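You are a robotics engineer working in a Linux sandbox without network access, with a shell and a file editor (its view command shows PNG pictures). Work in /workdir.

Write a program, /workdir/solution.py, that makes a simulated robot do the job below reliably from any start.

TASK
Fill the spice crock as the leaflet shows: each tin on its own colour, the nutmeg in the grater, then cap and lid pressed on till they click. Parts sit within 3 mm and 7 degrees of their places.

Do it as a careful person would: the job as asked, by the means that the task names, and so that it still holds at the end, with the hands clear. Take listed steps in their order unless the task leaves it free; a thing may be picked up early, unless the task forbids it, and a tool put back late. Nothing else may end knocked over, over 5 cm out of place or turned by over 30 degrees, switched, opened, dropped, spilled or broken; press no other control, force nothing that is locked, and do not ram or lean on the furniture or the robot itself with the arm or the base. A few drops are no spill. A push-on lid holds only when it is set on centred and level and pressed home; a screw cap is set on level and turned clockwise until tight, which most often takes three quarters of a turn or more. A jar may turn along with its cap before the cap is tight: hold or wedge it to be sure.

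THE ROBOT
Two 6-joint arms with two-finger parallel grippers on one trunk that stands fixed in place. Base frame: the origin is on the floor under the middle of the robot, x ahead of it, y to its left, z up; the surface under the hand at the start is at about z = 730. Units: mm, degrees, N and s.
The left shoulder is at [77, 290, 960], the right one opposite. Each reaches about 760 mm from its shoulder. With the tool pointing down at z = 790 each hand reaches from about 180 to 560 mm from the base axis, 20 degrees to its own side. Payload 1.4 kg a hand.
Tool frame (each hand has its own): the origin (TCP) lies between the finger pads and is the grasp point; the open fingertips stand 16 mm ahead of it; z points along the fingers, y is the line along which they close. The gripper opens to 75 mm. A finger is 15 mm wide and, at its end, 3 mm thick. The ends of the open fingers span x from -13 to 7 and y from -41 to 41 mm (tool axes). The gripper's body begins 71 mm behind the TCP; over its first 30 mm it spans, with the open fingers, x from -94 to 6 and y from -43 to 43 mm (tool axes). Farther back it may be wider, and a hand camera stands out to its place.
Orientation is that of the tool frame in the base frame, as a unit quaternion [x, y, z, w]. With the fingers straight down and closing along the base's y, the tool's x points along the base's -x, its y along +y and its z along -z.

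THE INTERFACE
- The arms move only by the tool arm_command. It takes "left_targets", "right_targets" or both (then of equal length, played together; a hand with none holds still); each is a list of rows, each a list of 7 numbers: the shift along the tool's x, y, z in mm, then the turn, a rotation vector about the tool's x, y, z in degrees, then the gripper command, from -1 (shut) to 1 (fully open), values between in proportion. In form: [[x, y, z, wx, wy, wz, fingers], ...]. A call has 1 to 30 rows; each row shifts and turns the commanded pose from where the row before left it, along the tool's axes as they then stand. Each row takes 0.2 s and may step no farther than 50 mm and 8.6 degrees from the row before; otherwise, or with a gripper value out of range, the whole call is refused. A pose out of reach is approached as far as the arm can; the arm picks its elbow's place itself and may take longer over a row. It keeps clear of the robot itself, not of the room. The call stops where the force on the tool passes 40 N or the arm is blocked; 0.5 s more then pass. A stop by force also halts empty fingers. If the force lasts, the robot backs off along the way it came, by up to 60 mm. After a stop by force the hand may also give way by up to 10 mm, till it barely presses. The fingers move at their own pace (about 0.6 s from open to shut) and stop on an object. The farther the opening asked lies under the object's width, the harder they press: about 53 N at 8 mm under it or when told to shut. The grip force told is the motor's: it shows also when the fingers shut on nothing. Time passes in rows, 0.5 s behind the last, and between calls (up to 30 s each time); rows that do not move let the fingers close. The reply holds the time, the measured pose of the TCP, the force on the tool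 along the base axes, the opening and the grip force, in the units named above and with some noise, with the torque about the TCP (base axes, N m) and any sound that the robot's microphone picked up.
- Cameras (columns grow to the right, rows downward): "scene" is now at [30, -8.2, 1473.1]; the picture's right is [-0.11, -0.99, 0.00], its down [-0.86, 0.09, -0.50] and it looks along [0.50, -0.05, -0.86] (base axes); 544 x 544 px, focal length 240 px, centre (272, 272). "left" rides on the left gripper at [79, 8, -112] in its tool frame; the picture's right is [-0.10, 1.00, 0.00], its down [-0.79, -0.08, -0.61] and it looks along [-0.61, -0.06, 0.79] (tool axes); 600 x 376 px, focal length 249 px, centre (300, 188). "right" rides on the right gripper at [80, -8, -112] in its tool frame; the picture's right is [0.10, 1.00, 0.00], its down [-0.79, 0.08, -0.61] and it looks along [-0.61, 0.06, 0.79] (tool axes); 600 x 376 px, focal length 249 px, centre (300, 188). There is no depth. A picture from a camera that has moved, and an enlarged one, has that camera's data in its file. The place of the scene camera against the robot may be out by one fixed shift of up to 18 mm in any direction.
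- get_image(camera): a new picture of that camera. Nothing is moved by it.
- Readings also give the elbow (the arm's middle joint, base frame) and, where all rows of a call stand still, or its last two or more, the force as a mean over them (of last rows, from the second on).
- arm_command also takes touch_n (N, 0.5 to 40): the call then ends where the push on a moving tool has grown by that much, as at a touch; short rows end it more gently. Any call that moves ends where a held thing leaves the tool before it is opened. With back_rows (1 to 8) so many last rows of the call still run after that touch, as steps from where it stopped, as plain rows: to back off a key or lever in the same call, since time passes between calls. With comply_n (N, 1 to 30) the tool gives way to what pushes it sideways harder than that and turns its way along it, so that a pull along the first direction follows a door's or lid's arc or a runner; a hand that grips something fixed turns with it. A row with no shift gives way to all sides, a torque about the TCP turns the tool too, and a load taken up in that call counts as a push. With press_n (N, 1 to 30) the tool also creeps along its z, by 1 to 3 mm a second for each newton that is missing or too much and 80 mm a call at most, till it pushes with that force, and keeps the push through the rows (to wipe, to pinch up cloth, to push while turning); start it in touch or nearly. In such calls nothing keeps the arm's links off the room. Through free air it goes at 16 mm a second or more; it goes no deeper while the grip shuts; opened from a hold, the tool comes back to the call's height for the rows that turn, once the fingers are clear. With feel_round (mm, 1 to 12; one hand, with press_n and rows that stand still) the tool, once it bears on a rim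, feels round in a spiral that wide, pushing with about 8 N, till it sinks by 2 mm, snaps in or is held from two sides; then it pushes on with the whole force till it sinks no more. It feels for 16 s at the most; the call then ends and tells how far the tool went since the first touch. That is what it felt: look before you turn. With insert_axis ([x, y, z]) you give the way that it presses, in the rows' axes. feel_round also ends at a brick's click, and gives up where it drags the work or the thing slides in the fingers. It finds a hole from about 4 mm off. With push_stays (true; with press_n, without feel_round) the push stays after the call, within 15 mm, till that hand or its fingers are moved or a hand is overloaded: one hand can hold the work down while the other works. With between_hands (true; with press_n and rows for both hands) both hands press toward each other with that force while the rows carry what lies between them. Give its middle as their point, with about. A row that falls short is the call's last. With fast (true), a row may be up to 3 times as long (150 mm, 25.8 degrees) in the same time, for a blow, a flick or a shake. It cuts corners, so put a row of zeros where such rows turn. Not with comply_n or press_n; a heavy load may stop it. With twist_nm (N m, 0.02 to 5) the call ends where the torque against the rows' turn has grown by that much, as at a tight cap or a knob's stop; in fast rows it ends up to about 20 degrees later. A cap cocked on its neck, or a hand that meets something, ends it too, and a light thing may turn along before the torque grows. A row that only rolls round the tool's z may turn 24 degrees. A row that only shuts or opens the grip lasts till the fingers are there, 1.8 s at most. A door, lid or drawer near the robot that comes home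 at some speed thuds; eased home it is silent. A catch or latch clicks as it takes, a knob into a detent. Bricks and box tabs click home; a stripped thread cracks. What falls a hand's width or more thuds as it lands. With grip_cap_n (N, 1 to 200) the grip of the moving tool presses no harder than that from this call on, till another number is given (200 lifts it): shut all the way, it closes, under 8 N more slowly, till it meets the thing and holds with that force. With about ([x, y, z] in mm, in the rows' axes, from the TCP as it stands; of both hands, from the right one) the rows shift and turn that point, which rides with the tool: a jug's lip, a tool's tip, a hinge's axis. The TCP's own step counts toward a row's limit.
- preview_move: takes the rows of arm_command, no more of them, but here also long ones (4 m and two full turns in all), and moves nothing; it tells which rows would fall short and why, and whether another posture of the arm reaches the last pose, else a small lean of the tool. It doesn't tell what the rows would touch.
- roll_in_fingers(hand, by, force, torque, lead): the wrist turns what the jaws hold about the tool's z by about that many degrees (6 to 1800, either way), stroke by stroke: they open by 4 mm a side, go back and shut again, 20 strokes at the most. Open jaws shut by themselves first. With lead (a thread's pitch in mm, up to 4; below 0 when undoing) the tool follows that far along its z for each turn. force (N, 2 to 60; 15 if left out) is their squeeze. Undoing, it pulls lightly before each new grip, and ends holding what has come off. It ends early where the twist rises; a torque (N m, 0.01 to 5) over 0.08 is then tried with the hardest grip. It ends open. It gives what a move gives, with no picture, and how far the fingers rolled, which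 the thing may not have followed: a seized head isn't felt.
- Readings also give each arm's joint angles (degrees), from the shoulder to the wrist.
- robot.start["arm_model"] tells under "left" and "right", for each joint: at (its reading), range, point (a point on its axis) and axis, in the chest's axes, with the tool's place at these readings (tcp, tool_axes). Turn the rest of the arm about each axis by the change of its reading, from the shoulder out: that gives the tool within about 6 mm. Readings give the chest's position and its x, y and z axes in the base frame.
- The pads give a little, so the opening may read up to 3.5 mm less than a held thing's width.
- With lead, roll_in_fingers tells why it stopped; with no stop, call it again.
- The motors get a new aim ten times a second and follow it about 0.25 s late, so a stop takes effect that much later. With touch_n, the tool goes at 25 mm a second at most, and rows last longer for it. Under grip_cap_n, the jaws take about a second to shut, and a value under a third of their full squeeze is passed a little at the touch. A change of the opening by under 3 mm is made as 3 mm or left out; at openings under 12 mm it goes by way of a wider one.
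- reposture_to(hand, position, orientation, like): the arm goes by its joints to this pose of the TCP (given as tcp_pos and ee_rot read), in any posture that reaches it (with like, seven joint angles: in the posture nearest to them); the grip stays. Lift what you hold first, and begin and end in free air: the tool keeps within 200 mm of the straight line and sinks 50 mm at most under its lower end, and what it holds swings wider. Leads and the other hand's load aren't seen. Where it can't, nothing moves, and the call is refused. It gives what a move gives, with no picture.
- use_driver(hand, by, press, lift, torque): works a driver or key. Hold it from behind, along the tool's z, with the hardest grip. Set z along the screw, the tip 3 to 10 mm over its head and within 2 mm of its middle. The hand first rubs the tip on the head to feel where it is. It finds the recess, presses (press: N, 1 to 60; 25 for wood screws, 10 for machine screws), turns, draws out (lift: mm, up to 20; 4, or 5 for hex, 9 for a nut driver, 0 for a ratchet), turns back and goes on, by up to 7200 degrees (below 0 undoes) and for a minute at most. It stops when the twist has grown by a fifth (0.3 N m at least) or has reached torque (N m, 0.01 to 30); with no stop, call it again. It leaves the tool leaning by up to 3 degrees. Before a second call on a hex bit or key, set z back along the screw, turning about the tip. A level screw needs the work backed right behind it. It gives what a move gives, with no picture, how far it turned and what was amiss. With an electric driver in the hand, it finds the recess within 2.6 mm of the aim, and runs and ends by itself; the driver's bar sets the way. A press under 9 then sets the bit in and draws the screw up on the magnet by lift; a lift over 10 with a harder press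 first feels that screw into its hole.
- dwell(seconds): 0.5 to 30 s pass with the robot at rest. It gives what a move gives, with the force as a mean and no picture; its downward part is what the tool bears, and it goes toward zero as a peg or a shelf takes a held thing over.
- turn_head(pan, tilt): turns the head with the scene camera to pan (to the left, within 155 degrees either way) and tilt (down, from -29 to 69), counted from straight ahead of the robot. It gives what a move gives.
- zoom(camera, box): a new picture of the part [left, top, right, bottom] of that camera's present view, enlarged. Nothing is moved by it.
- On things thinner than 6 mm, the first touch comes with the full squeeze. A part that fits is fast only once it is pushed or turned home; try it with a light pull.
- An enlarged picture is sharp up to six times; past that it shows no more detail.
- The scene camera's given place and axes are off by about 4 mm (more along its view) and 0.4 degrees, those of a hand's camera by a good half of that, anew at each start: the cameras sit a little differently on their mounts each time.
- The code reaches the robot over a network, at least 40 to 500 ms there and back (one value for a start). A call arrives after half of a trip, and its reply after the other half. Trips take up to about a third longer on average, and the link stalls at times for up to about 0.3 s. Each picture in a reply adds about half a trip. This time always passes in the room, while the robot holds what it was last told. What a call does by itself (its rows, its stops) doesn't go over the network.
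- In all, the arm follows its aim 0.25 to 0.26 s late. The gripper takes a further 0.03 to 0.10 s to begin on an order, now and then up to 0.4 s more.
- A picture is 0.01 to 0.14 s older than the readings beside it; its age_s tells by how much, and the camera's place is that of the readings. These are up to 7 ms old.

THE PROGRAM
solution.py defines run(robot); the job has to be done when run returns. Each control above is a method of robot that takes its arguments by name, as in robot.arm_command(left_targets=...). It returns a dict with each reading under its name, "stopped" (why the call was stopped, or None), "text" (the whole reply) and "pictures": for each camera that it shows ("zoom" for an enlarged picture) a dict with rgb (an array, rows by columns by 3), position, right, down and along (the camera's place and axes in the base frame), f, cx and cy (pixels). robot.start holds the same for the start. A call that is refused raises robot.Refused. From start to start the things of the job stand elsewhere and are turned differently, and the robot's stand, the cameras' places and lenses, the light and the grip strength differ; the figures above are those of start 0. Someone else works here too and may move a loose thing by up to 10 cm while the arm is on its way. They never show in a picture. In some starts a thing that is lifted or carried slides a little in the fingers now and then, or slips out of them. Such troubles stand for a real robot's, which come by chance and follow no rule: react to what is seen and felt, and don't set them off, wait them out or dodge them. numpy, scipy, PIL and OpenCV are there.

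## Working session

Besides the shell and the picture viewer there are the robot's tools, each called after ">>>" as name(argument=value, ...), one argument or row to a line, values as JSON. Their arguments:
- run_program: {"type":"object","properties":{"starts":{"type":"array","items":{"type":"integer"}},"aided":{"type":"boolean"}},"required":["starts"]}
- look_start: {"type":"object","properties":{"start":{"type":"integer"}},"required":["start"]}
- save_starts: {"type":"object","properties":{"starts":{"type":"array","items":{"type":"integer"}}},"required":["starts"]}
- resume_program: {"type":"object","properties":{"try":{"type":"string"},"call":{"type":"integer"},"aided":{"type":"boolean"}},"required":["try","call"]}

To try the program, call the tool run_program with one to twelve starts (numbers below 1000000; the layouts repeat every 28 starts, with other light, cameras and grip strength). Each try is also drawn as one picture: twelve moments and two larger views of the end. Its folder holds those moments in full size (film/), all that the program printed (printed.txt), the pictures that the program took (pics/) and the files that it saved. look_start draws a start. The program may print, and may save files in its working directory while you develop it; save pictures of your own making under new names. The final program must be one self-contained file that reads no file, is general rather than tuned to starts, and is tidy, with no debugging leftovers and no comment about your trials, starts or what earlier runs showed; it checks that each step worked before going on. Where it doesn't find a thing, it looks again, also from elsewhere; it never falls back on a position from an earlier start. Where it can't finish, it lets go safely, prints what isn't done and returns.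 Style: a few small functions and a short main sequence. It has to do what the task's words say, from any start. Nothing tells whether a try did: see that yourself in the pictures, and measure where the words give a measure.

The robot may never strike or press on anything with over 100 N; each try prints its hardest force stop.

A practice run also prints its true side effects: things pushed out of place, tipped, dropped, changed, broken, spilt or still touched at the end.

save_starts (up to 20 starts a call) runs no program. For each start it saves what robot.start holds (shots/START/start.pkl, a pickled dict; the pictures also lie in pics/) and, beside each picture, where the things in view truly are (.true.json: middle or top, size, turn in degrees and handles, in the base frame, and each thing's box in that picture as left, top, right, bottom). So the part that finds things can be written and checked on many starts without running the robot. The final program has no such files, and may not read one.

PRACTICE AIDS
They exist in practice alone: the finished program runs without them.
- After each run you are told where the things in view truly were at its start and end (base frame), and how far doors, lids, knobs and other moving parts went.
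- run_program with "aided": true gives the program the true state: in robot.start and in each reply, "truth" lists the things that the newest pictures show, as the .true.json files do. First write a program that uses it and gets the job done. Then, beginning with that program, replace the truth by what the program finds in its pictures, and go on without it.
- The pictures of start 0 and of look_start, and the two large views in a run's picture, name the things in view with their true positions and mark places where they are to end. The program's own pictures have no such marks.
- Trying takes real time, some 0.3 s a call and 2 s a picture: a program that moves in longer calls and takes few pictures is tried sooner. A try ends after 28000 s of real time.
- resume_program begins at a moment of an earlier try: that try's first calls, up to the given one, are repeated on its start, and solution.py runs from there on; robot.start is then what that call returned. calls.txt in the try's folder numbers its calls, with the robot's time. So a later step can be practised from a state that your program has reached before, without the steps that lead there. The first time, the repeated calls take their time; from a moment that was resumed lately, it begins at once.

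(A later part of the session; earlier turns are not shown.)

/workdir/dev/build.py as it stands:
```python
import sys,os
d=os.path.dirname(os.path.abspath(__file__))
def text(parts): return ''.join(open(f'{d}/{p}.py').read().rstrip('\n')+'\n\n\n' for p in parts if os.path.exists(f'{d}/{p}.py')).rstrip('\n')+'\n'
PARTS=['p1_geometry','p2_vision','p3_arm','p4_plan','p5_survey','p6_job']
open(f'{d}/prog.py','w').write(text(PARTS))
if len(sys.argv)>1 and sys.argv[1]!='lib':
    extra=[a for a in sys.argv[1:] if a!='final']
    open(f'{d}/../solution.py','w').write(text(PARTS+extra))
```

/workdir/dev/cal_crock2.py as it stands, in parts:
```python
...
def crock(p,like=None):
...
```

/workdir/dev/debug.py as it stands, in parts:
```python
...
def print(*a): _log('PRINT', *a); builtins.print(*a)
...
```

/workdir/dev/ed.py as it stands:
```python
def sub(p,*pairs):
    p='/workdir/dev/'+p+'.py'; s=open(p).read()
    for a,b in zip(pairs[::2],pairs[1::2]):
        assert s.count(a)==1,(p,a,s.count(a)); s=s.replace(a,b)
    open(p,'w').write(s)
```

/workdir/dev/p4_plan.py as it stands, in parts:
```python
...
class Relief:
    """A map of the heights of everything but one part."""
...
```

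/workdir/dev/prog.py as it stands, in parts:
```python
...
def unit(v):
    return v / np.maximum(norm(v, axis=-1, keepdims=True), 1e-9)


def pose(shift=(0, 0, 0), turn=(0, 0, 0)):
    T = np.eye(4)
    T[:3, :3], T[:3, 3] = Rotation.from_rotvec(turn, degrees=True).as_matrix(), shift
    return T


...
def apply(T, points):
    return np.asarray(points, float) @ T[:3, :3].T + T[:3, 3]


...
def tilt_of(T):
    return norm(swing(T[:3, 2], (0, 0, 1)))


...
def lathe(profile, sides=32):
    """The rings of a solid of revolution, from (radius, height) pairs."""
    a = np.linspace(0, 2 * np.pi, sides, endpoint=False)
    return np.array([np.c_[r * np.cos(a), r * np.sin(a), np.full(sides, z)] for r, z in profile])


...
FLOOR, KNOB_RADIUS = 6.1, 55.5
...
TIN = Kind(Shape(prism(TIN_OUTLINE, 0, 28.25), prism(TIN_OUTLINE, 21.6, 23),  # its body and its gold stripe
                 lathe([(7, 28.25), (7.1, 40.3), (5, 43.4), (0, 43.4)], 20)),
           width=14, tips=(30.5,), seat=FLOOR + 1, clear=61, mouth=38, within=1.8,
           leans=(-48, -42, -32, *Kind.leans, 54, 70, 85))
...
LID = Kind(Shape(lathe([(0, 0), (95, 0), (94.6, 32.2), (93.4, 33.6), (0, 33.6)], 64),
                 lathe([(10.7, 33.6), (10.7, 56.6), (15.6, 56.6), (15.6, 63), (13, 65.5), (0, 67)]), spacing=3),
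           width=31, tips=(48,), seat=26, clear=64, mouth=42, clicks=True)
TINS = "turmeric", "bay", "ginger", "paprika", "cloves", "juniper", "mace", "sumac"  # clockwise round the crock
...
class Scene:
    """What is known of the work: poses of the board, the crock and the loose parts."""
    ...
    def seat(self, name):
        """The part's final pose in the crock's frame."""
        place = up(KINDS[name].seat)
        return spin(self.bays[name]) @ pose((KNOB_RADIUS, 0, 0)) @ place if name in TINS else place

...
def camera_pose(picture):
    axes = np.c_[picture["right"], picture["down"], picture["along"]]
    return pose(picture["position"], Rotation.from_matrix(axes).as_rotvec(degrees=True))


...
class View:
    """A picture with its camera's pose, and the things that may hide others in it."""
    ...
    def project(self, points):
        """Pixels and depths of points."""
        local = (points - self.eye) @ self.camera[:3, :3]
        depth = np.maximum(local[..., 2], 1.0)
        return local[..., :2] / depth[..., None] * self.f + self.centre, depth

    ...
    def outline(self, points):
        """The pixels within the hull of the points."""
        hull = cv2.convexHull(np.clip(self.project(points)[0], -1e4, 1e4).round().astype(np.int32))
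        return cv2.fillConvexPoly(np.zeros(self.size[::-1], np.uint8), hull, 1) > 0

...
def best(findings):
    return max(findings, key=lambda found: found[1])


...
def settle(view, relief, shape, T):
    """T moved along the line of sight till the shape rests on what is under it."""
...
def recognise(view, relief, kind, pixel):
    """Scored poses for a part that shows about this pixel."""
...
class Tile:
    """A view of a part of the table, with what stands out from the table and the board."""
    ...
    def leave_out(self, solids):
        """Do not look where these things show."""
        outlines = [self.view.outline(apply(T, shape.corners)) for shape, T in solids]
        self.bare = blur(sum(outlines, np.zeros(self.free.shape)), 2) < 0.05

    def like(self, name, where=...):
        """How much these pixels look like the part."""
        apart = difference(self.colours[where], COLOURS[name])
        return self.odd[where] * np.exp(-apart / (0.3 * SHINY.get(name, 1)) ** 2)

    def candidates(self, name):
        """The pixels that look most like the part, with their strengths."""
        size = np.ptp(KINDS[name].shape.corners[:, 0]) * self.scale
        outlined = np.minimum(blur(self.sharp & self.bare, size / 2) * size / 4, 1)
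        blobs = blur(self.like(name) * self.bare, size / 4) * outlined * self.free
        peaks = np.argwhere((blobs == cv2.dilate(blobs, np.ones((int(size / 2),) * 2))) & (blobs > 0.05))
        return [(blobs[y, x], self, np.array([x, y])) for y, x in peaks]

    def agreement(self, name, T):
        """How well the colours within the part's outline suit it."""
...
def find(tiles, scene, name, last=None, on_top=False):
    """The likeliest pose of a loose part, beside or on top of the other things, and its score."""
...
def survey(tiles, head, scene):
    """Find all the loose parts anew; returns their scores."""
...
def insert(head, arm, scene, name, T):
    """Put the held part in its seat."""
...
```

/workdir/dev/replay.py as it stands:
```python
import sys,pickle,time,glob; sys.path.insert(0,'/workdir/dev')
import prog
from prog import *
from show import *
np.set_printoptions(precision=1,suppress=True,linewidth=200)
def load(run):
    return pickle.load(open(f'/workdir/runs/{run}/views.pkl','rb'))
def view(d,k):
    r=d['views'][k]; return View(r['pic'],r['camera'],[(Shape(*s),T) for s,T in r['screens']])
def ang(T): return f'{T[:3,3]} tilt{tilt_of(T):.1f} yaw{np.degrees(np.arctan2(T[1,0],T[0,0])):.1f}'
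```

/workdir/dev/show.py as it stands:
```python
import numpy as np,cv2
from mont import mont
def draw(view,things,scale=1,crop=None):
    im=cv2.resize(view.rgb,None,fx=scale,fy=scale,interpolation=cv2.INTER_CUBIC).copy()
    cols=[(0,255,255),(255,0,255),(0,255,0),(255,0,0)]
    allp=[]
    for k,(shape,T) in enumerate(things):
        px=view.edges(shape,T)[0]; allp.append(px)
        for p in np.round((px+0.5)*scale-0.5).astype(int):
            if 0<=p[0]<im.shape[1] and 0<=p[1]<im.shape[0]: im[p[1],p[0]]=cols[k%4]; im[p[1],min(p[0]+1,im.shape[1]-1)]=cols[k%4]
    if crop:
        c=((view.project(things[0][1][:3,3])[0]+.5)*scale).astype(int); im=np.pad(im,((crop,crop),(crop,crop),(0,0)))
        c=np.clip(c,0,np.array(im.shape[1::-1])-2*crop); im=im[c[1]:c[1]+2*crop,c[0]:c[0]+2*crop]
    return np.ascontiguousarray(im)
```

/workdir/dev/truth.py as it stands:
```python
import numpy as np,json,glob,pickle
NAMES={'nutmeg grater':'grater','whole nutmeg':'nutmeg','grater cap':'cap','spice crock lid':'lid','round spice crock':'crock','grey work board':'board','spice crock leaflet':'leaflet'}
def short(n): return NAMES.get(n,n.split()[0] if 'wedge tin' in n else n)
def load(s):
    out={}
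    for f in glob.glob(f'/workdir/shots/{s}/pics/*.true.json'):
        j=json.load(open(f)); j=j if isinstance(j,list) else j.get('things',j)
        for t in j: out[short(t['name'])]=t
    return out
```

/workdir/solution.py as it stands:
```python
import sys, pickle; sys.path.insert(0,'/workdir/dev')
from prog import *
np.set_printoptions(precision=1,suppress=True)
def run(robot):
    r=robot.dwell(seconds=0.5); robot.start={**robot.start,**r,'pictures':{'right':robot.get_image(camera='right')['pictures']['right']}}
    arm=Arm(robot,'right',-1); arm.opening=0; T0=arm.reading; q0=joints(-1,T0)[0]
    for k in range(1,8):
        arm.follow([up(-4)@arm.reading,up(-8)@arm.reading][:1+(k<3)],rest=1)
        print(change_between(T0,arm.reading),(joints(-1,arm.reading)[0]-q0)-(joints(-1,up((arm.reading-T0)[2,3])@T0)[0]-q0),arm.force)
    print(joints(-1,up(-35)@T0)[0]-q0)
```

```bash
cd /workdir/dev; cat p6_job.py; cat debug.py; cat /tmp/on.py
```

```text
# ---------------------------------------------------------------- handling a part

CARRY = 140  # height of the empty hand over the board between places


def sight(arm, scene, name, reach):
    """Correct a loose part's pose by a look from this hand; tells whether it lies about as was thought."""
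    kind, T = KINDS[name], scene.loose[name]
    others = [(shape, P) for shape, P in scene.solids(but=name) if norm(P[:3, 3] - T[:3, 3]) < 80]
    view = arm.look(kind.shape, T, reach + 8, others)
    seen, score = locate(view, kind.shape, T, reach, (10, 10, 4, 8))
    if score < kind.sure or norm((seen - T)[:2, 3]) > reach + 5:
        scene.mistaken.append((name, T))
        raise Trouble(f"the {name} is not where it was")
    scene.loose[name] = mouth_first(view, seen) if kind is GRATER else seen
    return likeness(scene.loose[name], T, 50, 15) > 0.3


def gripped(arm, name):
    return arm.held is not None and -5 < arm.width - KINDS[name].width < 3


def off_the_pads(arm, T):
    """How far the held part would have slid in the fingers to be at T."""
    return norm(apply(inv(T) @ arm.tool, PAD) - apply(inv(arm.held), PAD))


def check_hold(arm, name, view=None):
    """Make sure that the part is in the fingers, and see how it sits there."""
    if not gripped(arm, name):
        raise Trouble(f"the {name} is not in the fingers")
    shape, doubt = KINDS[name].shape, (5, 3 if view else 5, 5, 8)
    view = view or arm.look(shape, arm.part, 15)
    seen, score = locate(view, shape, arm.part, 10, doubt)
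    if score < 0.35 or likeness(seen, arm.part, 5, 5) < 0.3:
        pivoted = [arm.tool @ pose(PAD, (0, a, 0)) @ pose(-PAD) @ arm.held for a in (0, -15, 15, -30, 30)]
        findings = [locate(view, shape, T, 10, doubt) for T in pivoted]
        seen, score = max(findings, key=lambda found: found[1] - 0.02 * off_the_pads(arm, found[0]))
    if score < 0.3 or off_the_pads(arm, seen) > 12:
        raise Trouble(f"the {name} has moved in the fingers")
    arm.held = inv(arm.tool) @ seen


def way_out(T, distance):
    """The shift by which the hand leaves a part."""
    return pose(distance * unit(0.6 * T[:3, 2] + (0, 0, 1)))


def aim(arm, name, T):
    """The tool pose that brings the held part to T, with no needless turn of a round part."""
    if KINDS[name] is not TIN:
        T = nudge(arm.part, np.r_[(T - arm.part)[:3, 3], swing(arm.part[:3, 2], T[:3, 2])])
    return T @ inv(arm.held)


def pick(arm, scene, name, grasp):
    """Take the part up, unless it lies otherwise than was thought."""
    T, arm.opening = scene.loose[name], KINDS[name].width + 2 * PLAY
    arm.travel(way_out(T, 55) @ T @ grasp, scene.floor + CARRY)
    if not sight(arm, scene, name, reach=28) or np.isinf(strain(arm, scene.loose[name] @ grasp)):
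        return False
    T = scene.loose[name]
    arm.approach(way_out(T, 22) @ T @ grasp)
    if not sight(arm, scene, name, reach=8):
        return False
    T = scene.loose[name]
    arm.reach(T @ grasp)
    arm.held, arm.heard, scene.placed = inv(arm.tool) @ T, [], None
    arm.set_fingers(0, grip_cap_n=20 if name == "nutmeg" else 200)
    arm.shift(way_out(T, 30) @ arm.tool, step=10)
    check_hold(arm, name)
    return True


def carry(arm, scene, name, T):
    """Take the held part to T."""
    end = T @ inv(arm.held)
    way = [arm.as_read(P) for P in (arm.tool, *low_way(arm, scene, name, end), end)]
    arm.go([P for a, b in zip(way, way[1:]) for P in arm.line(a, b, 20)], end, within=40)


def release(arm, name):
    T, arm.held = arm.part, None
    arm.set_fingers(KINDS[name].width + PLAY)
    arm.shift(way_out(T, 40) @ arm.tool, step=10)


def set_down(arm, scene, name, T, rest):
    """Let go of the held part at T, on a free place where it comes to rest."""
    carry(arm, scene, name, up(25) @ T)
    check_hold(arm, name)
    arm.approach(up(10) @ aim(arm, name, T))
    arm.press(3, rows=8)
    scene.loose[name] = pose((arm.part - T)[:3, 3] * (1, 1, 0)) @ rest
    release(arm, name)


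def line_up(head, arm, scene, name):
    """Bring the held part over its seat; returns the seat's pose as seen."""
    kind, filled, crock = KINDS[name], scene.filled_crock(), scene.crock
    over = up(kind.clear - kind.seat) @ scene.seat(name)
    for attempt in range(8):
        if attempt:
            arm.approach(aim(arm, name, crock @ over))
        view = head.look(apply(crock, (0, 0, 50)), 150) if kind is LID else arm.look(kind.shape, arm.part, 50)
        check_hold(arm, name, view)
        if kind is not LID:
            view.screens.append((kind.shape, arm.part))
            crock, score = locate(view, filled, crock, 6 if attempt else 25, (10, 10, 3, 3))
            if score < 0.3:
                raise Trouble("the crock is not where it was")
        error = change_between(arm.part, aim(arm, name, crock @ over) @ arm.held)
        if attempt and max(norm(error[:2]) / kind.within, abs(error[2]) / 5, norm(error[3:]) / 1.5) < 0.9 + 0.1 * attempt:
            break
    return crock @ scene.seat(name)


def lower(arm, name, seat):
    """Push the lined-up part into its seat; tells whether it went home."""
    kind = KINDS[name]
    arm.shift(up(min(kind.mouth - kind.seat - (arm.part - seat)[2, 3], 0)) @ arm.tool, step=4)
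    if kind is NUTMEG:
        return norm((arm.part - seat)[:2, 3]) < 8
    for options in ({}, {"feel_round": 4}):
        arm.press(6, rows=12, **options)
        if not gripped(arm, name):
            raise Trouble(f"the {name} is not in the fingers")
        if kind.clicks and ((arm.part - seat)[2, 3] < 7 or options):
            arm.press_home()
        if "snap" in arm.heard if kind.clicks else (arm.part - seat)[2, 3] < 4:
            return True
    return False


def insert(head, arm, scene, name, T):
    """Put the held part in its seat."""
    over = scene.floor + KINDS[name].clear + 15
    carry(arm, scene, name, up(over - T[2, 3]) @ T)
    for _ in range(3):
        if lower(arm, name, line_up(head, arm, scene, name)):
            scene.put_in(name)
            return release(arm, name)
        arm.shift(up(over - arm.part[2, 3]) @ arm.tool, step=6)
    raise Trouble(f"the {name} does not go in")


def move(head, arms, scene, name):
    """Take the part to its seat, or to a place from which it can be taken better."""
    for _ in range(2):
        arm, grasp, (T, rest), final = plan(arms, scene, name)
        park([other for other in arms if other is not arm], scene.floor)
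        if pick(arm, scene, name, grasp):
            return insert(head, arm, scene, name, T) if final else set_down(arm, scene, name, T, rest)


def let_go(arm, scene, name):
    """Put back what is still held, or note that it slipped out over its seat."""
    if gripped(arm, name):
        with suppress(Trouble):
            return set_down(arm, scene, name, scene.loose[name], scene.loose[name])
    seat = scene.crock @ scene.seat(name)
    if gripped(arm, name):
        arm.press(3, rows=20)
    if norm((arm.part - seat)[:2, 3]) < 12:
        scene.put_in(name)
    if KINDS[name].clicks and "snap" not in arm.heard:
        scene.placed = None
    release(arm, name)


# ---------------------------------------------------------------- the job

def park(arms, floor):
    """Take these hands out of the way and out of the head's view."""
    for arm in arms:
        if not arm.parked:
            arm.travel(pose((150, 560 * arm.side, 1000), (0, 0, 30 * arm.side)) @ DOWN, floor + CARRY)
        arm.parked = True


def calibrate(head, arm, scene):
    """Find the hand's camera by a look at the fingers, and the hand by a look at the crock."""
    for lean in (14, 6, 22):
        crock, arm.opening = scene.crock, 60
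        out = unit((crock[:3, 3] - (60, 300 * arm.side, 0)) * (1, 1, 0))
        over = pose(crock[:3, 3] - 35 * out + (0, 0, 135), swing((1, 0, 0), out))
        arm.travel(over @ pose(turn=(0, -lean, 0)) @ DOWN, scene.floor + CARRY)
        tips = fingers(arm.width, profile=FINGER[:2])
        view = arm.look(tips, arm.tool, 10)
        view.screens = []
        seen, sure = locate(view, tips, arm.tool, 10, (6, 6, 0.1, 0.1))
        arm.mount = inv(seen) @ view.camera if sure > 0.3 else arm.given_mount
        seen, score = locate(arm.look(CROCK, crock, 35), CROCK, crock, 45, (20, 20, 5, 8))
        tool, reading = crock @ inv(seen) @ arm.tool, arm.reading
        park([arm], scene.floor)
        find_crock(head, scene)
        if sure > 0.3 and score > 0.45 and norm((scene.crock - crock)[:3, 3]) < 4:
            arm.offset = pose((tool - reading)[:3, 3])
            arm.twist = inv(arm.offset @ reading) @ tool
            return
    raise Trouble(f"the {arm.name} hand does not see its fingers and the crock")


def look_about(arm, scene):
    """A view from this hand of its half of the table."""
    arm.opening = 75
    arm.travel(pose((480, 290 * arm.side, scene.floor + 190)) @ DOWN, scene.floor + CARRY)
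    view = arm.look(BOARD, scene.board, 0)
    park([arm], scene.floor)
    return view


def stays_in(head, view, scene, name):
    """Whether the part is seen in its seat or, as the nutmeg does not show there, nowhere else."""
    if name == "nutmeg":
        return seek(tiles_of(head, scene), head, scene, name)[1] < 0.3
    seat = scene.crock @ scene.seat(name)
    view.screens = scene.solids(but=name)
    seen, score = fit(view, KINDS[name].shape, seat, (5, 1, 3, 6))
    return score > 0.35 and likeness(seen, seat, 6, 10) > 0.3


def take_stock(head, arms, scene):
    """With the hands clear, see whether the last step has worked and where everything is now."""
    for arm in arms:
        if arm.held is not None:
            let_go(arm, scene, scene.todo[0])
    park(arms, scene.floor)
    view = find_crock(head, scene)
    if scene.placed and stays_in(head, view, scene, scene.placed):
        scene.confirm()
        for arm in arms:
            arm.shunned.clear()
    if scene.todo and survey(tiles_of(head, scene), head, scene)[scene.todo[0]] < 0.25:
        survey(tiles_of(head, scene, [look_about(arm, scene) for arm in arms]), head, scene)


def fill(head, arms, scene):
    """Move part after part, looking afresh before each move."""
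    stages = []
    while stages.count(len(scene.seated)) < 10:
        stages.append(len(scene.seated))
        try:
            take_stock(head, arms, scene)
            if not scene.todo:
                return
            move(head, arms, scene, scene.todo[0])
        except Trouble as trouble:
            print(f"Looking again: {trouble}.")
            for arm in arms:
                arm.shunned += [] if arm.parked else [arm.goal]
    raise Trouble("the same step fails again and again")


def run(robot):
    arms, scene = (Arm(robot, "left", 1), Arm(robot, "right", -1)), Scene()
    try:
        park(arms, TABLE)
        head = find_work(robot, scene)
        for arm in arms:
            calibrate(head, arm, scene)
        fill(head, arms, scene)
        print("The crock is filled and closed.")
    except (Trouble, robot.Refused) as trouble:
        print(f"Stopped: {trouble}. Not in place: {', '.join(scene.todo)}.")
        for arm in arms:
            with suppress(Trouble, robot.Refused):
                if arm.held is not None:
                    let_go(arm, scene, scene.todo[0])
                park([arm], TABLE + BOARD_THICK)
import sys, time, pickle, functools, traceback, json, os, builtins
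sys.path.insert(0, '/workdir/dev')
from truth import short
from show import draw
from PIL import Image
np.set_printoptions(precision=1, suppress=True, linewidth=220)
_LOG = open('log.txt', 'w', buffering=1); _D = dict(depth=0, views=[], truth={}, t=0, n=0, fresh={})
def _log(*a): builtins.print('  ' * _D['depth'] + ' '.join(str(x) for x in a), file=_LOG)
def print(*a): _log('PRINT', *a); builtins.print(*a)
def _p(T): return f'{T[:3,3]}'
def _ang(T): return f'tilt{tilt_of(T):.1f} yaw{np.degrees(np.arctan2(T[1,0],T[0,0])):.1f}'
def _wrap(name, before=None, after=None, owner=None):
    f = getattr(owner, name) if owner else globals()[name]
    @functools.wraps(f)
    def g(*a, **k):
        if before: _log(f'[{_D["t"]:.0f} #{_D["n"]}]', name, before(*a, **k))
        _D['depth'] += bool(before)
        try: r = f(*a, **k)
        except Trouble as e:
            if not hasattr(e, 'told'): _log('TROUBLE', e); e.told = 1
            raise
        finally: _D['depth'] -= bool(before)
        if after:
            m = after(r, *a, **k)
            if m: _log(name, '->', m)
        return r
    setattr(owner, name, g) if owner else globals().__setitem__(name, g)
class _Robot:
    def __init__(s, r): s._r, s.start, s.Refused = r, r.start, r.Refused
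    def __getattr__(s, n):
        def call(**k):
            r = getattr(s._r, n)(**k); _D['t'] = r.get('time', _D['t']); _D['n'] += 1
            if n == 'zoom': _D['fresh'] = {short(t['name']): t for t in r.get('truth') or []}
            for t in r.get('truth') or []:
                o = _D['truth'].get(short(t['name'])); _D['truth'][short(t['name'])] = t
                if o and 'centre' in t and norm(np.subtract(o['centre'], t['centre'])) > 2.5 and short(t['name']) != _D.get('part'): _log('MOVED', short(t['name']), o['centre'], t['centre'], t.get('tilt'))
            if n == 'arm_command':
                h = 'left' if 'left_targets' in k else 'right'
                extra = {a: b for a, b in r.items() if not a.startswith(('stop', 'left', 'right', 'chest', 'head')) and a not in ('time', 'text', 'pictures', 'truth')}
                opts = {a: b for a, b in k.items() if 'targets' not in a and a != 'insert_axis'}
                if r['stopped'] or extra or 'press_n' in opts: _log('CMD', _D['n'], opts, 'stopped:', (r['stopped'] or '')[:110], extra, 'F', r[h + '_force'], 'w', r[h + '_width'], r[h + '_tcp_pos'])
            return r
        return call
_view_init = View.__init__
def _init(self, picture, camera, screens=()):
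    _view_init(self, picture, camera, screens); self.rec = dict(pic=picture, camera=camera, screens=[(s.stacks, T) for s, T in screens], fits=[], n=_D['n'], seated=list(_D['scene'].seated) if 'scene' in _D else [], truth=_D['fresh'])
    self.k = len(_D['views']); _D['views'].append(self.rec)
View.__init__ = _init
def _name(shape): return next((n for n, k in KINDS.items() if k.shape is shape), 'board' if shape is BOARD else 'crock' if len(shape.stacks) > 2 else 'fingers').replace('turmeric', 'tin')
def _note(view, shape, T, score, start):
    if _D.get('quiet'): return
    _log(f'v{view.k} {_name(shape)} {score:.2f}', _p(T), _ang(T), 'moved', change_between(start, T))
    view.rec['fits'].append((_name(shape), T, score)); view.drawn = getattr(view, 'drawn', {}); view.drawn[_name(shape)] = (shape, T)
    os.makedirs('fits', exist_ok=True); Image.fromarray(draw(view, list(view.drawn.values()))).save(f'fits/v{view.k:03d}.jpg', quality=92)
def _quiet(f, note=None):
    def g(*a, **k):
        q = _D.get('quiet'); _D['quiet'] = 1
        try: r = f(*a, **k)
        finally: _D['quiet'] = q
        if note: note(r, *a)
        return r
    return g
search = _quiet(search)
locate = _quiet(locate, lambda r, view, shape, T, *a: _note(view, shape, *r, T))
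fit = _quiet(fit, lambda r, view, shape, T, *a: _note(view, shape, *r, T))
find = _quiet(find)
_filled = Scene.filled_crock
def _fc(self): _D['scene'] = self; return _filled(self)
Scene.filled_crock = _fc
def _surveyed(r, tiles, head, scene):
    old = _D.get('loose', {}); _D['loose'] = dict(scene.loose); _D['views'][tiles[0].view.k]['scene'] = (scene.board, scene.crock, scene.bays, dict(scene.loose), list(scene.seated))
    return f'v{tiles[0].view.k} ' + ' | '.join(f'{n} {v:.2f}' + (f' {_p(scene.loose[n])} {_ang(scene.loose[n])}' if n in scene.loose and (n not in old or norm((old[n] - scene.loose[n])[:3, 3]) > 5) else '') for n, v in r.items() if n not in old or n not in scene.loose or v < .4 or norm((old[n] - scene.loose[n])[:3, 3]) > 5)
_wrap('survey', None, _surveyed)
def _lean(G): return f'lean {np.degrees(np.arctan2(-G[2,0], -G[2,2])):.0f}'
def _q(arm, T): q, s = joints(arm.side, arm.as_read(T)); return f'q{np.round(q).astype(int)} s{s:.0f}'
def _planned(r, arms, scene, name):
    _D['part'] = name
    return f'{name} {r[0].name} {_lean(r[1])} pick {_q(r[0], scene.loose[name] @ r[1])} put {_p(r[2][0])} {_q(r[0], r[2][0] @ r[1])} final {r[3]}'
_wrap('plan', None, _planned)
_wrap('insert', lambda head, arm, scene, name, *a: f'{arm.name} {name}')
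_wrap('lower', None, lambda r, arm, name, seat: f'{r} {name} {change_between(seat, arm.part)[:5]}')
_wrap('stays_in', None, lambda r, head, view, scene, name: f'{name} {r} {_true(name)}')
for _n in ('pick', 'set_down', 'let_go'): _wrap(_n, lambda arm, scene, name, *a: f'{arm.name} {name}')
_wrap('calibrate', lambda head, arm, scene: arm.name, lambda r, head, arm, scene: f'offset {_p(arm.offset)} twist {turn_of(arm.twist)} mount {(arm.mount - arm.given_mount)[:3,3]}')
_wrap('reach', None, lambda r, arm, T, *a, **k: f'off {change_between(T, arm.tool)}', Arm)
_wrap('set_fingers', None, lambda r, arm, o, **k: None if o else f'w {arm.width}', Arm)
def _true(name):
    t = _D['truth']
    if name not in t or 'crock' not in t: return ''
    d = np.subtract(t[name]['centre'], t['crock']['centre'])
    if name in TINS: return f'true r{norm(d[:2]):.1f} z{t[name]["centre"][2]} t{t[name]["tilt"]}'
    return f'true {d[:2]} z{t[name]["centre"][2]} t{t[name]["tilt"]}'
def _lined(r, head, arm, scene, name):
    _D['seat'] = r; return f'{change_between(r, arm.part)[:5]} {_true(name)}'
_wrap('line_up', None, _lined)
for _n in ('press', 'bend'): _wrap(_n, None, lambda r, arm, *a, **k: f'at {change_between(_D["seat"], arm.part)[:5]} F{arm.force}' if arm.held is not None and 'seat' in _D and norm((_D['seat'] - arm.part)[:3, 3]) < 50 else None, Arm)
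_run = run
def run(robot):
    t0 = time.time()
    try: _run(_Robot(robot))
    except Exception: _log(traceback.format_exc()[-700:]); print(traceback.format_exc()[-100:])
    _log('END', _D['scene'].seated if 'scene' in _D else '')
    _log('END', _D['t'], 'real', time.time() - t0, 'cpu', time.process_time())
    pickle.dump(dict(views=_D['views'], truth=_D['truth'], bays=_D['scene'].bays), open('views.pkl', 'wb'))
import sys; sys.path.insert(0,'/workdir/dev')
from replay import *
from PIL import Image
d=load('022_start61')
b,c,bays,loose,seated=d['views'][142]['scene']; sc=Scene(b,c,bays,dict(loose),seated)
tiles=[Tile(view(d,k),sc) for k in (142,145,144)]
for t in tiles: t.leave_out([])
relief=Relief(sc,but='cloves',margin=1); ims=[]
spots=sorted((s for t in tiles for s in t.candidates('cloves')),key=lambda s:-s[0])
for w,t,px in spots[:10]:
    t0=time.time(); F=[(settle(t.view,relief,TIN.shape,T),s,T) for T,s in recognise(t.view,relief,TIN,px)]
    T,s,T0=max(F,key=lambda f:f[1]); print(f'{w:.2f}',tiles.index(t),px,f'{s:.2f}*{t.agreement("cloves",T):.2f}',ang(T),ang(T0),f'{time.time()-t0:.1f}s')
    if tiles.index(t)==1 and len(ims)<3: ims.append(draw(t.view,[(TIN.shape,T0),(TIN.shape,T)]))
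Image.fromarray(np.hstack(ims)).save('/tmp/g.png')
R=pickle.load(open('/tmp/first.pkl','rb')); C={}
for run,pics,board,crock,bays,loose,sure in R:
    sc=Scene(board,crock); ts=[Tile(View(p,camera_pose(p)),sc) for p in pics[2:]]
    for name in KINDS:
        if name=='nutmeg': continue
        T=loose[name]; t=min(ts,key=lambda t:abs(t.view.project(T[:3,3])[0]/t.view.size-.5).max())
        p=apply(T,KINDS[name].shape.corners); core=t.view.outline(p.mean(0)+(p-p.mean(0))*.9)
        C.setdefault(name,[]).append(t.like(name,core).mean())
for n,c in C.items(): print(n,np.sort(c)[:4].round(2).tolist(),round(np.median(c),2))
```

```bash
cd /workdir/dev; python3 build.py lib; cat replay.py | head -30; cat > /tmp/on2.py <<'E'
import sys; sys.path.insert(0,'/workdir/dev')
from replay import *
from PIL import Image
d=load('022_start61')
b,c,bays,loose,seated=d['views'][142]['scene']; sc=Scene(b,c,bays,dict(loose),seated)
t=Tile(view(d,145),sc); t.leave_out([])
print(seated, t.view.size, t.scale)
L=t.like('cloves')
g=lambda x: np.repeat((np.clip(x,0,1)*255).astype(np.uint8)[...,None],3,2)
Image.fromarray(np.hstack([t.view.rgb,g(L),g(t.free*0.5+t.sharp*0.5)])).save('/tmp/g.png')
print([(round(float(s),2),p) for s,_,p in t.candidates('cloves')])
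E
python3 /tmp/on2.py
```

```text
import sys,pickle,time,glob; sys.path.insert(0,'/workdir/dev')
import prog
from prog import *
from show import *
np.set_printoptions(precision=1,suppress=True,linewidth=200)
def load(run):
    return pickle.load(open(f'/workdir/runs/{run}/views.pkl','rb'))
def view(d,k):
    r=d['views'][k]; return View(r['pic'],r['camera'],[(Shape(*s),T) for s,T in r['screens']])
def ang(T): return f'{T[:3,3]} tilt{tilt_of(T):.1f} yaw{np.degrees(np.arctan2(T[1,0],T[0,0])):.1f}'
['grater', 'nutmeg', 'cap', 'turmeric', 'bay', 'ginger', 'paprika'] [544 544] 1.1092751449788325
[(0.2, array([216, 125])), (0.15, array([520, 128])), (0.19, array([397, 130])), (0.91, array([ 55, 204])), (0.38, array([246, 246])), (0.18, array([270, 334])), (0.14, array([184, 347])), (0.14, array([  0, 349])), (0.08, array([464, 350]))]
```

View /tmp/g.png

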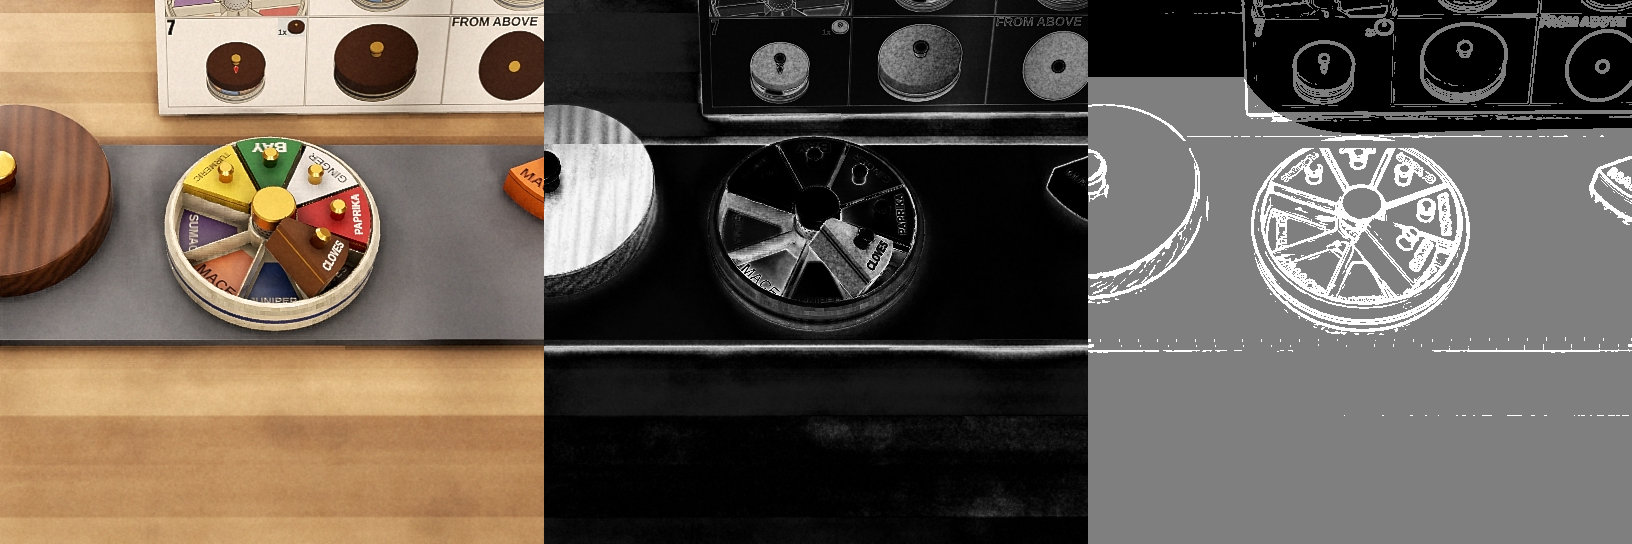

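```bash
cd /workdir/dev; cat > /tmp/on3.py <<'E'
import sys; sys.path.insert(0,'/workdir/dev')
from replay import *
from PIL import Image
d=load('022_start61')
b,c,bays,loose,seated=d['views'][142]['scene']; sc=Scene(b,c,bays,dict(loose),seated)
t=Tile(view(d,145),sc); t.leave_out([])
relief=Relief(sc,but='cloves',margin=1); ims=[]
for n in ('cap',*TINS):
    px=t.view.project(apply(sc.crock@sc.seat(n),(0,0,0))*[1,1,0]+(0,0,sc.floor+45))[0]
    t0=time.time(); F=[(settle(t.view,relief,TIN.shape,T),s,T) for T,s in recognise(t.view,relief,TIN,px)]
    T,s,T0=max(F,key=lambda f:f[1]*t.agreement('cloves',f[0])); print(n,px,f'{s:.2f}*{t.agreement("cloves",T):.2f}',ang(T),ang(T0),f'{time.time()-t0:.1f}s')
    if n in ('cloves','juniper','mace'): ims.append(draw(t.view,[(TIN.shape,T0)]))
Image.fromarray(np.hstack(ims)).save('/tmp/g.png')
E
OMP_NUM_THREADS=1 python3 /tmp/on3.py
```

```text
cap [273.  208.4] 0.47*0.84 [466.1 -69.  788. ] tilt27.1 yaw-118.5 [464.4 -68.7 790.7] tilt27.1 yaw-118.5 2.0s
turmeric [226.3 171.9] 0.39*0.48 [488.    8.3 806.7] tilt97.3 yaw107.9 [490.3   8.4 803.4] tilt97.3 yaw107.9 2.0s
bay [270.3 157.1] 0.16*0.38 [573.1 -39.5 804.6] tilt20.8 yaw79.7 [560.2 -38.5 820.7] tilt20.8 yaw79.7 1.8s
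ginger [315.7 171.4] 0.20*0.44 [563.5 -89.5 803.8] tilt30.2 yaw-54.0 [542.2 -85.9 830.7] tilt30.2 yaw-54.0 1.8s
paprika [337.5 207.8] 0.51*0.84 [466.7 -69.6 786.6] tilt26.4 yaw-119.2 [467.8 -69.8 784.7] tilt26.4 yaw-119.2 2.0s
cloves [321.5 246.3] 0.49*0.84 [466.5 -69.5 786.8] tilt26.6 yaw-118.8 [467.  -69.5 785.9] tilt26.6 yaw-118.8 1.9s
juniper [275.3 263. ] 0.48*0.84 [466.2 -68.8 787.9] tilt27.2 yaw-118.7 [464.2 -68.5 791. ] tilt27.2 yaw-118.7 1.9s
mace [227.5 246.8] 0.41*0.76 [452.  -11.9 785.9] tilt7.1 yaw136.1 [449.  -11.8 790.9] tilt7.1 yaw136.1 1.9s
sumac [207.9 208.6] 0.46*0.69 [493.    4.5 782.8] tilt0.5 yaw89.6 [499.5   4.6 773.1] tilt0.5 yaw89.6 1.8s
```

View /tmp/g.png

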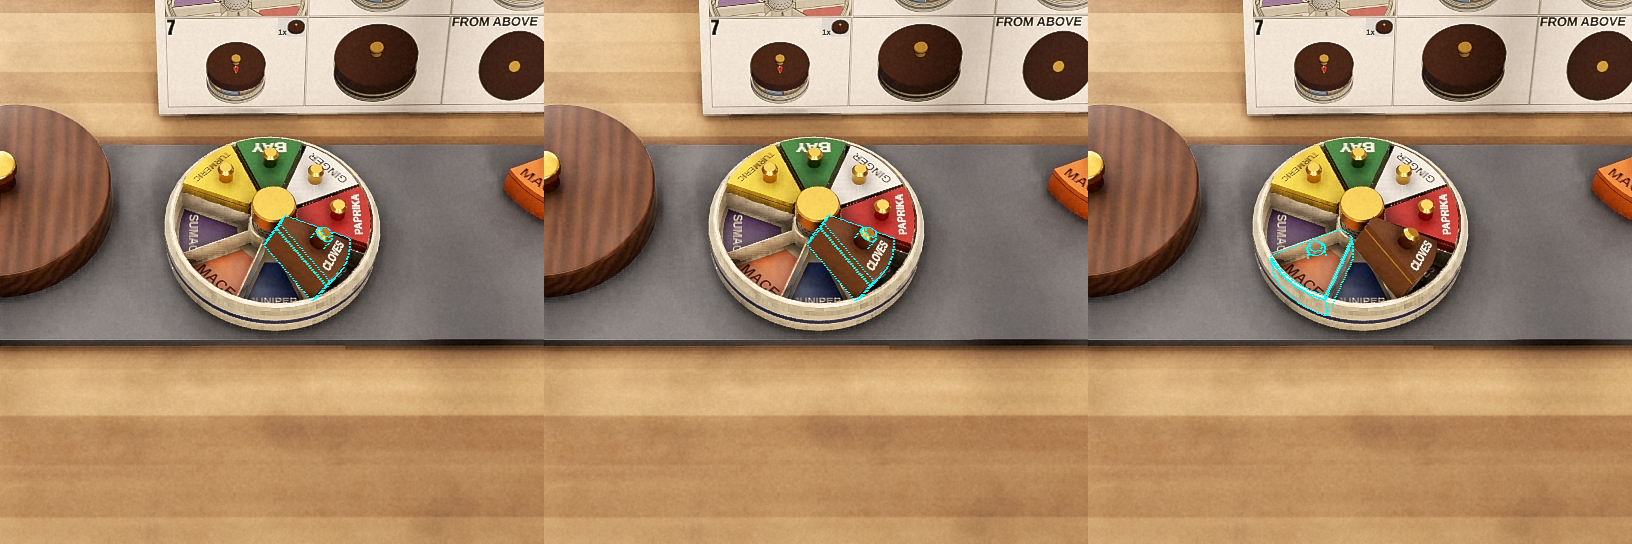

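```bash
cd /workdir/dev; cat > /tmp/e1.py <<'E'
import sys; sys.path.insert(0,'/workdir/dev')
from ed import sub
sub('p5_survey',
'''    for _, tile, pixel in spots[:8 if kind in (TIN, LID) else 24]:
''','''    bays = tiles[-1].view.project(apply(scene.crock, lathe([(KNOB_RADIUS, 45)], 8)[0]))[0] if on_top else []
    for _, tile, pixel in spots[:8 if kind in (TIN, LID) else 24] + [(1, tiles[-1], pixel) for pixel in bays]:
''',
'''        tiles = [tiles[0], Tile(head.look(scene.crock[:3, 3], 170), scene), *tiles[2:]]
        T, score = find(tiles, scene, name, last, on_top=True)
''','''        close = Tile(head.look(scene.crock[:3, 3], 170), scene)
        T, score = find([*tiles, close], scene, name, last, on_top=True)
''')
E
python3 /tmp/e1.py; python3 build.py lib; cat t_resurvey.py; cat > /tmp/on4.py <<'E'
import sys; sys.path.insert(0,'/workdir/dev')
from replay import *
d=load('022_start61')
b,c,bays,loose,seated=d['views'][142]['scene']; sc=Scene(b,c,bays,dict(loose),seated)
tiles=[Tile(view(d,k),sc) for k in (142,143,144)]
class H:
    def look(s,*a): return view(d,145)
t0=time.time(); r=survey(tiles,H(),sc); print(time.time()-t0)
for n in r: print(n, round(r[n],2), ang(sc.loose[n]))
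print(find(tiles,sc,'cloves')[1])
E
OMP_NUM_THREADS=1 python3 /tmp/on4.py
```

```text
# re-run first survey of debug runs (018+) from the recorded pictures, report identity margins
from replay import *
import truth
from t_survey import report
from multiprocessing import Pool
class H:
    def __init__(s,pics): s.pics=list(pics)
    def look(s,*a):
        p=s.pics.pop(0) if len(s.pics)>1 else s.pics[0]; return View(p,camera_pose(p))
def one(run):
    n=int(run.split('start')[1]); sc=Scene()
    if glob.glob(f'/workdir/runs/{run}/head.pkl'): pics=pickle.load(open(f'/workdir/runs/{run}/head.pkl','rb'))['pics'][:5]; tr=truth.load(n%28)
    else:
        d=load(run); k=next(k for k,v in enumerate(d['views']) if 'scene' in v)
        pics=[d['views'][i]['pic'] for i in (0,1,k,k+1,k+2)]; tr=truth.load(n%28)
    h=H(pics+[pics[3]]); prog.Head=lambda *a:h; find_work(None,sc); tiles=tiles_of(h,sc); sure=survey(tiles,h,sc)
    rows=[]
    for name in TINS:
        T=sc.loose.get(name)
        if T is None: continue
        t=min(tiles,key=lambda t:abs(t.view.project(T[:3,3])[0]/t.view.size-.5).max())
        p=apply(T,TIN.shape.corners); core=t.view.outline(p.mean(0)+(p-p.mean(0))*.9)
        l={o:t.like(o,core).mean() for o in TINS}; other=max((o for o in TINS if o!=name),key=l.get)
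        if l[name]<2*l[other]: rows.append(f'{name}:{l[name]:.2f}/{other[:3]}{l[other]:.2f} t{tilt_of(T):.0f}')
    return f'{run} bay{sc.bays["bay"]%360} {report(sc,tr,KINDS)} '+' '.join(f'{n[:3]}{v:.2f}' for n,v in sure.items() if v<.4)+' || '+' '.join(rows)
if __name__=='__main__':
    runs=sorted(r.split('/')[-1] for r in glob.glob('/workdir/runs/*') if any(r.split('/')[-1].startswith(a) for a in sys.argv[1:]))
    with Pool(2) as p:
        for r in p.imap(one,runs): print(r,flush=True)
31.868712186813354
lid 0.65 [549.9 188.9 750.6] tilt0.3 yaw-2.1
juniper 0.57 [ 568.2 -530.   747.6] tilt19.1 yaw-99.6
sumac 0.7 [ 470.  -519.8  750.4] tilt0.5 yaw10.0
mace 0.73 [ 567.6 -301.9  751. ] tilt1.4 yaw135.2
cloves 0.33 [ 620.6 -155.3  761.1] tilt38.8 yaw-69.5
0.2906957495314986
```

```bash
cd /workdir/dev; cat > /tmp/on5.py <<'E'
import sys; sys.path.insert(0,'/workdir/dev')
from replay import *
from PIL import Image
d=load('022_start61')
b,c,bays,loose,seated=d['views'][142]['scene']; sc=Scene(b,c,bays,dict(loose),seated)
tiles=[Tile(view(d,k),sc) for k in (142,143,144,145)]
rec=[]; ag=Tile.agreement
def spy(t,name,T):
    a=ag(t,name,T); rec.append((t,T,a)); return a
Tile.agreement=spy
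ims=[]
for top in (False,True):
    T,s=find(tiles if top else tiles[:3],sc,'cloves',on_top=top)
    t,_,a=next(r for r in rec if r[1] is T)
    p=apply(T,TIN.shape.corners); core=t.view.outline(p.mean(0)+(p-p.mean(0))*.9)
    print(s,a,tiles.index(t),ang(T),t.like('cloves',core).mean())
    x,y=t.view.project(T[:3,3])[0].astype(int); im=draw(t.view,[(TIN.shape,T)])
    ims.append(im)
Image.fromarray(np.hstack(ims)).save('/tmp/g.png')
E
OMP_NUM_THREADS=1 python3 /tmp/on5.py
```

```text
0.2906957495314986 0.8349650129534104 0 [ 625.8 -166.8  757.4] tilt34.5 yaw78.0 0.3590580862327559
0.417780062597867 0.8427991654454592 3 [466.6 -69.6 786.7] tilt26.4 yaw-118.9 0.36618004288934525
```

View /tmp/g.png

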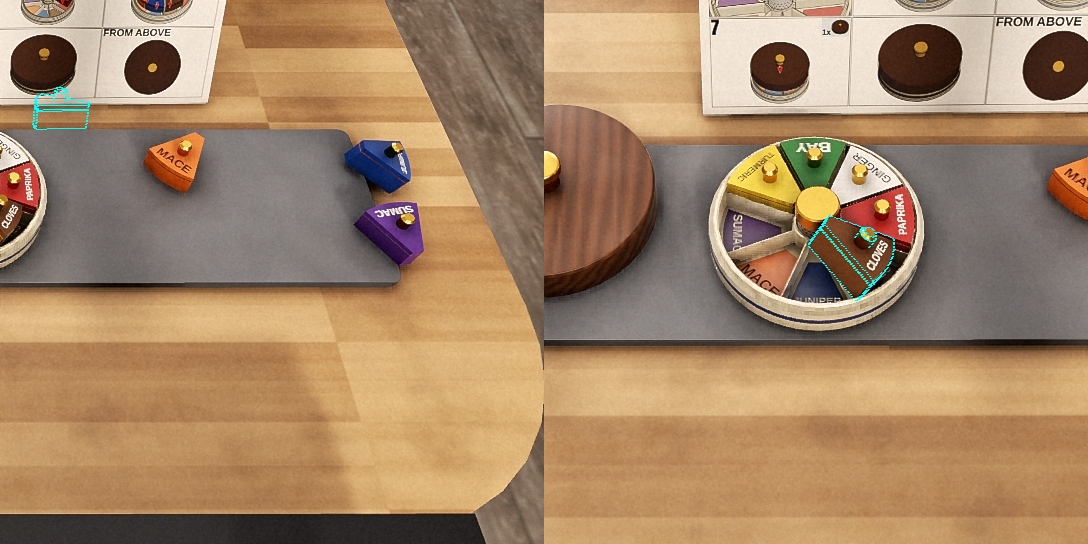

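```bash
cd /workdir/dev; cat > /tmp/knob.py <<'E'
import sys; sys.path.insert(0,'/workdir/dev')
from replay import *
R=pickle.load(open('/tmp/first.pkl','rb')); C=[]; rng=np.random.default_rng(0); F=[]
def meas(t,T):
    m=t.view.outline(apply(T, lathe([(6, 42), (6, 38)]).reshape(-1, 3)))
    if not m.any(): return None
    return (np.clip(0.7+0.6*np.percentile(t.colours[m][:,1],97),.5,1.1), np.percentile(t.like('cap',m),90), np.percentile(t.like('cap',m),97), unit(t.view.eye - T[:3, 3]) @ T[:3, 2])
for run,pics,board,crock,bays,loose,sure in R:
    sc=Scene(board,crock); ts=[Tile(View(p,camera_pose(p)),sc) for p in pics[2:]]
    for name in TINS:
        T=loose[name]; t=min(ts,key=lambda t:abs(t.view.project(T[:3,3])[0]/t.view.size-.5).max())
        m=meas(t,T); C.append(m)
        if m[2]<.5: print(run,name,np.round(m,2).tolist(),round(tilt_of(T)))
    for k in range(20):
        m=meas(ts[1],crock@pose((*rng.uniform(-60,60,2),10))); F.append(m)
C=np.array(C); F=np.array(F)
for X in (C,F): print(np.percentile(X,[0,1,5,25,50,75,95],axis=0).T.round(2).tolist())
E
OMP_NUM_THREADS=1 python3 /tmp/knob.py
```

```text
[[1.1, 1.1, 1.1, 1.1, 1.1, 1.1, 1.1], [0.77, 0.8, 0.83, 0.88, 0.91, 0.94, 0.98], [0.83, 0.85, 0.87, 0.91, 0.94, 0.96, 0.99], [-0.42, 0.43, 0.59, 0.77, 0.8, 0.84, 0.9]]
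[[0.5, 0.68, 0.79, 1.0, 1.1, 1.1, 1.1], [0.02, 0.04, 0.1, 0.16, 0.22, 0.38, 0.89], [0.02, 0.05, 0.12, 0.18, 0.24, 0.43, 0.92], [0.79, 0.79, 0.81, 0.83, 0.85, 0.86, 0.88]]
```

```bash
cd /workdir/dev; cat > /tmp/e2.py <<'E'
import sys; sys.path.insert(0,'/workdir/dev')
from ed import sub
sub('p5_survey',
'''        top = self.colours[view.outline(apply(T, lathe([(6, 42), (6, 38 if kind is TIN else 42)]).reshape(-1, 3)))]
        if unit(view.eye - T[:3, 3]) @ T[:3, 2] < (-0.3 if kind is TIN else 0.1) or not len(top):
            return 0.85 * suits
        brass_knob, dark_mouth = 0.7 + 0.6 * np.percentile(top[:, 1], 97), 0.5 - 0.6 * top.mean()
''','''        top = view.outline(apply(T, lathe([(6, 42), (6, 38 if kind is TIN else 42)]).reshape(-1, 3)))
        if unit(view.eye - T[:3, 3]) @ T[:3, 2] < (-0.3 if kind is TIN else 0.1):
            return 0.85 * suits
        brass_knob, dark_mouth = 0.3 + np.percentile(self.like("cap", top), 90), 0.5 - 0.6 * self.colours[top].mean()
''',
'found = best([found, (T, 0.75 * score)])','found = best([found, (T, 0.8 * score)])')
E
python3 /tmp/e2.py; python3 build.py lib; OMP_NUM_THREADS=1 python3 /tmp/on4.py; time OMP_NUM_THREADS=1 python3 t_resurvey.py 017 018 019 022
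```

```text
26.05133843421936
lid 0.65 [549.9 188.9 750.6] tilt0.3 yaw-2.1
juniper 0.57 [ 568.2 -530.   747.6] tilt19.1 yaw-99.6
sumac 0.7 [ 470.  -519.8  750.4] tilt0.5 yaw10.0
mace 0.73 [ 567.6 -301.9  751. ] tilt1.4 yaw135.2
cloves 0.33 [466.6 -69.6 786.7] tilt26.4 yaw-118.9
0.18212842155382356
017_start31 bay0 []  || 
017_start32 bay0 []  || 
017_start33 bay0 []  || 
017_start34 bay0 []  || 
017_start35 bay315 []  || 
017_start36 bay315 ['(ginger [ 521. -454.])']  || 
017_start37 bay0 ['(nutmeg [564. 357.])']  || 
017_start38 bay0 []  || 
017_start39 bay0 []  || 
017_start40 bay315 []  || 
017_start41 bay315 []  || 
017_start43 bay0 ['grater [-2.3 -0.1  1. ] dt7/0 dy0']  || 
018_start0 bay0 []  || 
018_start14 bay315 []  || 
018_start2 bay315 []  || 
018_start3 bay0 []  || 
019_start16 bay0 [] nut0.35 || 
019_start17 bay0 ['(nutmeg [561. 414.])']  || 
019_start18 bay0 []  || 
019_start19 bay0 ['grater [-4.7 -2.6  1.5] dt9/0 dy0', '(cap [609. 304.])']  || 
019_start20 bay0 []  || 
019_start21 bay0 []  || 
019_start22 bay0 ['grater [-2.4 -1.2  1.2] dt8/0 dy0'] nut0.33 || 
019_start23 bay0 []  || 
019_start24 bay315 []  || 
019_start25 bay0 []  || 
019_start26 bay0 []  || 
019_start27 bay0 []  || 
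022_start60 bay315 []  || 
022_start61 bay0 []  || 
022_start62 bay0 []  || 
022_start63 bay0 []  || 
022_start64 bay0 ['(ginger [ 523. -452.])']  || multiprocessing.pool.RemoteTraceback: 
"""
Traceback (most recent call last):
  File "/workdir/dev/t_resurvey.py", line 14, in one
    d=load(run); k=next(k for k,v in enumerate(d['views']) if 'scene' in v)
  File "/workdir/dev/replay.py", line 7, in load
    return pickle.load(open(f'/workdir/runs/{run}/views.pkl','rb'))
                       ~~~~^^^^^^^^^^^^^^^^^^^^^^^^^^^^^^^^^^^^^^^
FileNotFoundError: [Errno 2] No such file or directory: '/workdir/runs/022_start65/views.pkl'
"""

The above exception was the direct cause of the following exception:

Traceback (most recent call last):
  File "/workdir/dev/t_resurvey.py", line 29, in <module>
    for r in p.imap(one,runs): print(r,flush=True)
             ~~~~~~^^^^^^^^^^
FileNotFoundError: [Errno 2] No such file or directory: '/workdir/runs/022_start65/views.pkl'

real	3m51.305s
user	7m33.211s
sys	0m4.487s
```

```bash
cd /workdir
python3 dev/build.py debug; cat dev/rep.sh
```

```text
#!/bin/bash
# summary of debug logs: dev/rep.sh 019
cd /workdir
for d in runs/$1_start*; do echo "== $d $(grep END $d/log.txt | tail -1 | cut -c1-24) moves $(grep -c 'plan ->' $d/log.txt) looks/lineup $(grep -c ' crock 0' $d/log.txt)"
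grep -h "MOVED\|PRINT L\|PRINT S\|PRINT The t\|stays_in.*False\|lower -> False\|feel_round\|stopped: s\|thud\|Error" $d/log.txt | grep -v "MOVED nutmeg" | sed 's/  */ /g' | cut -c1-150; done
```

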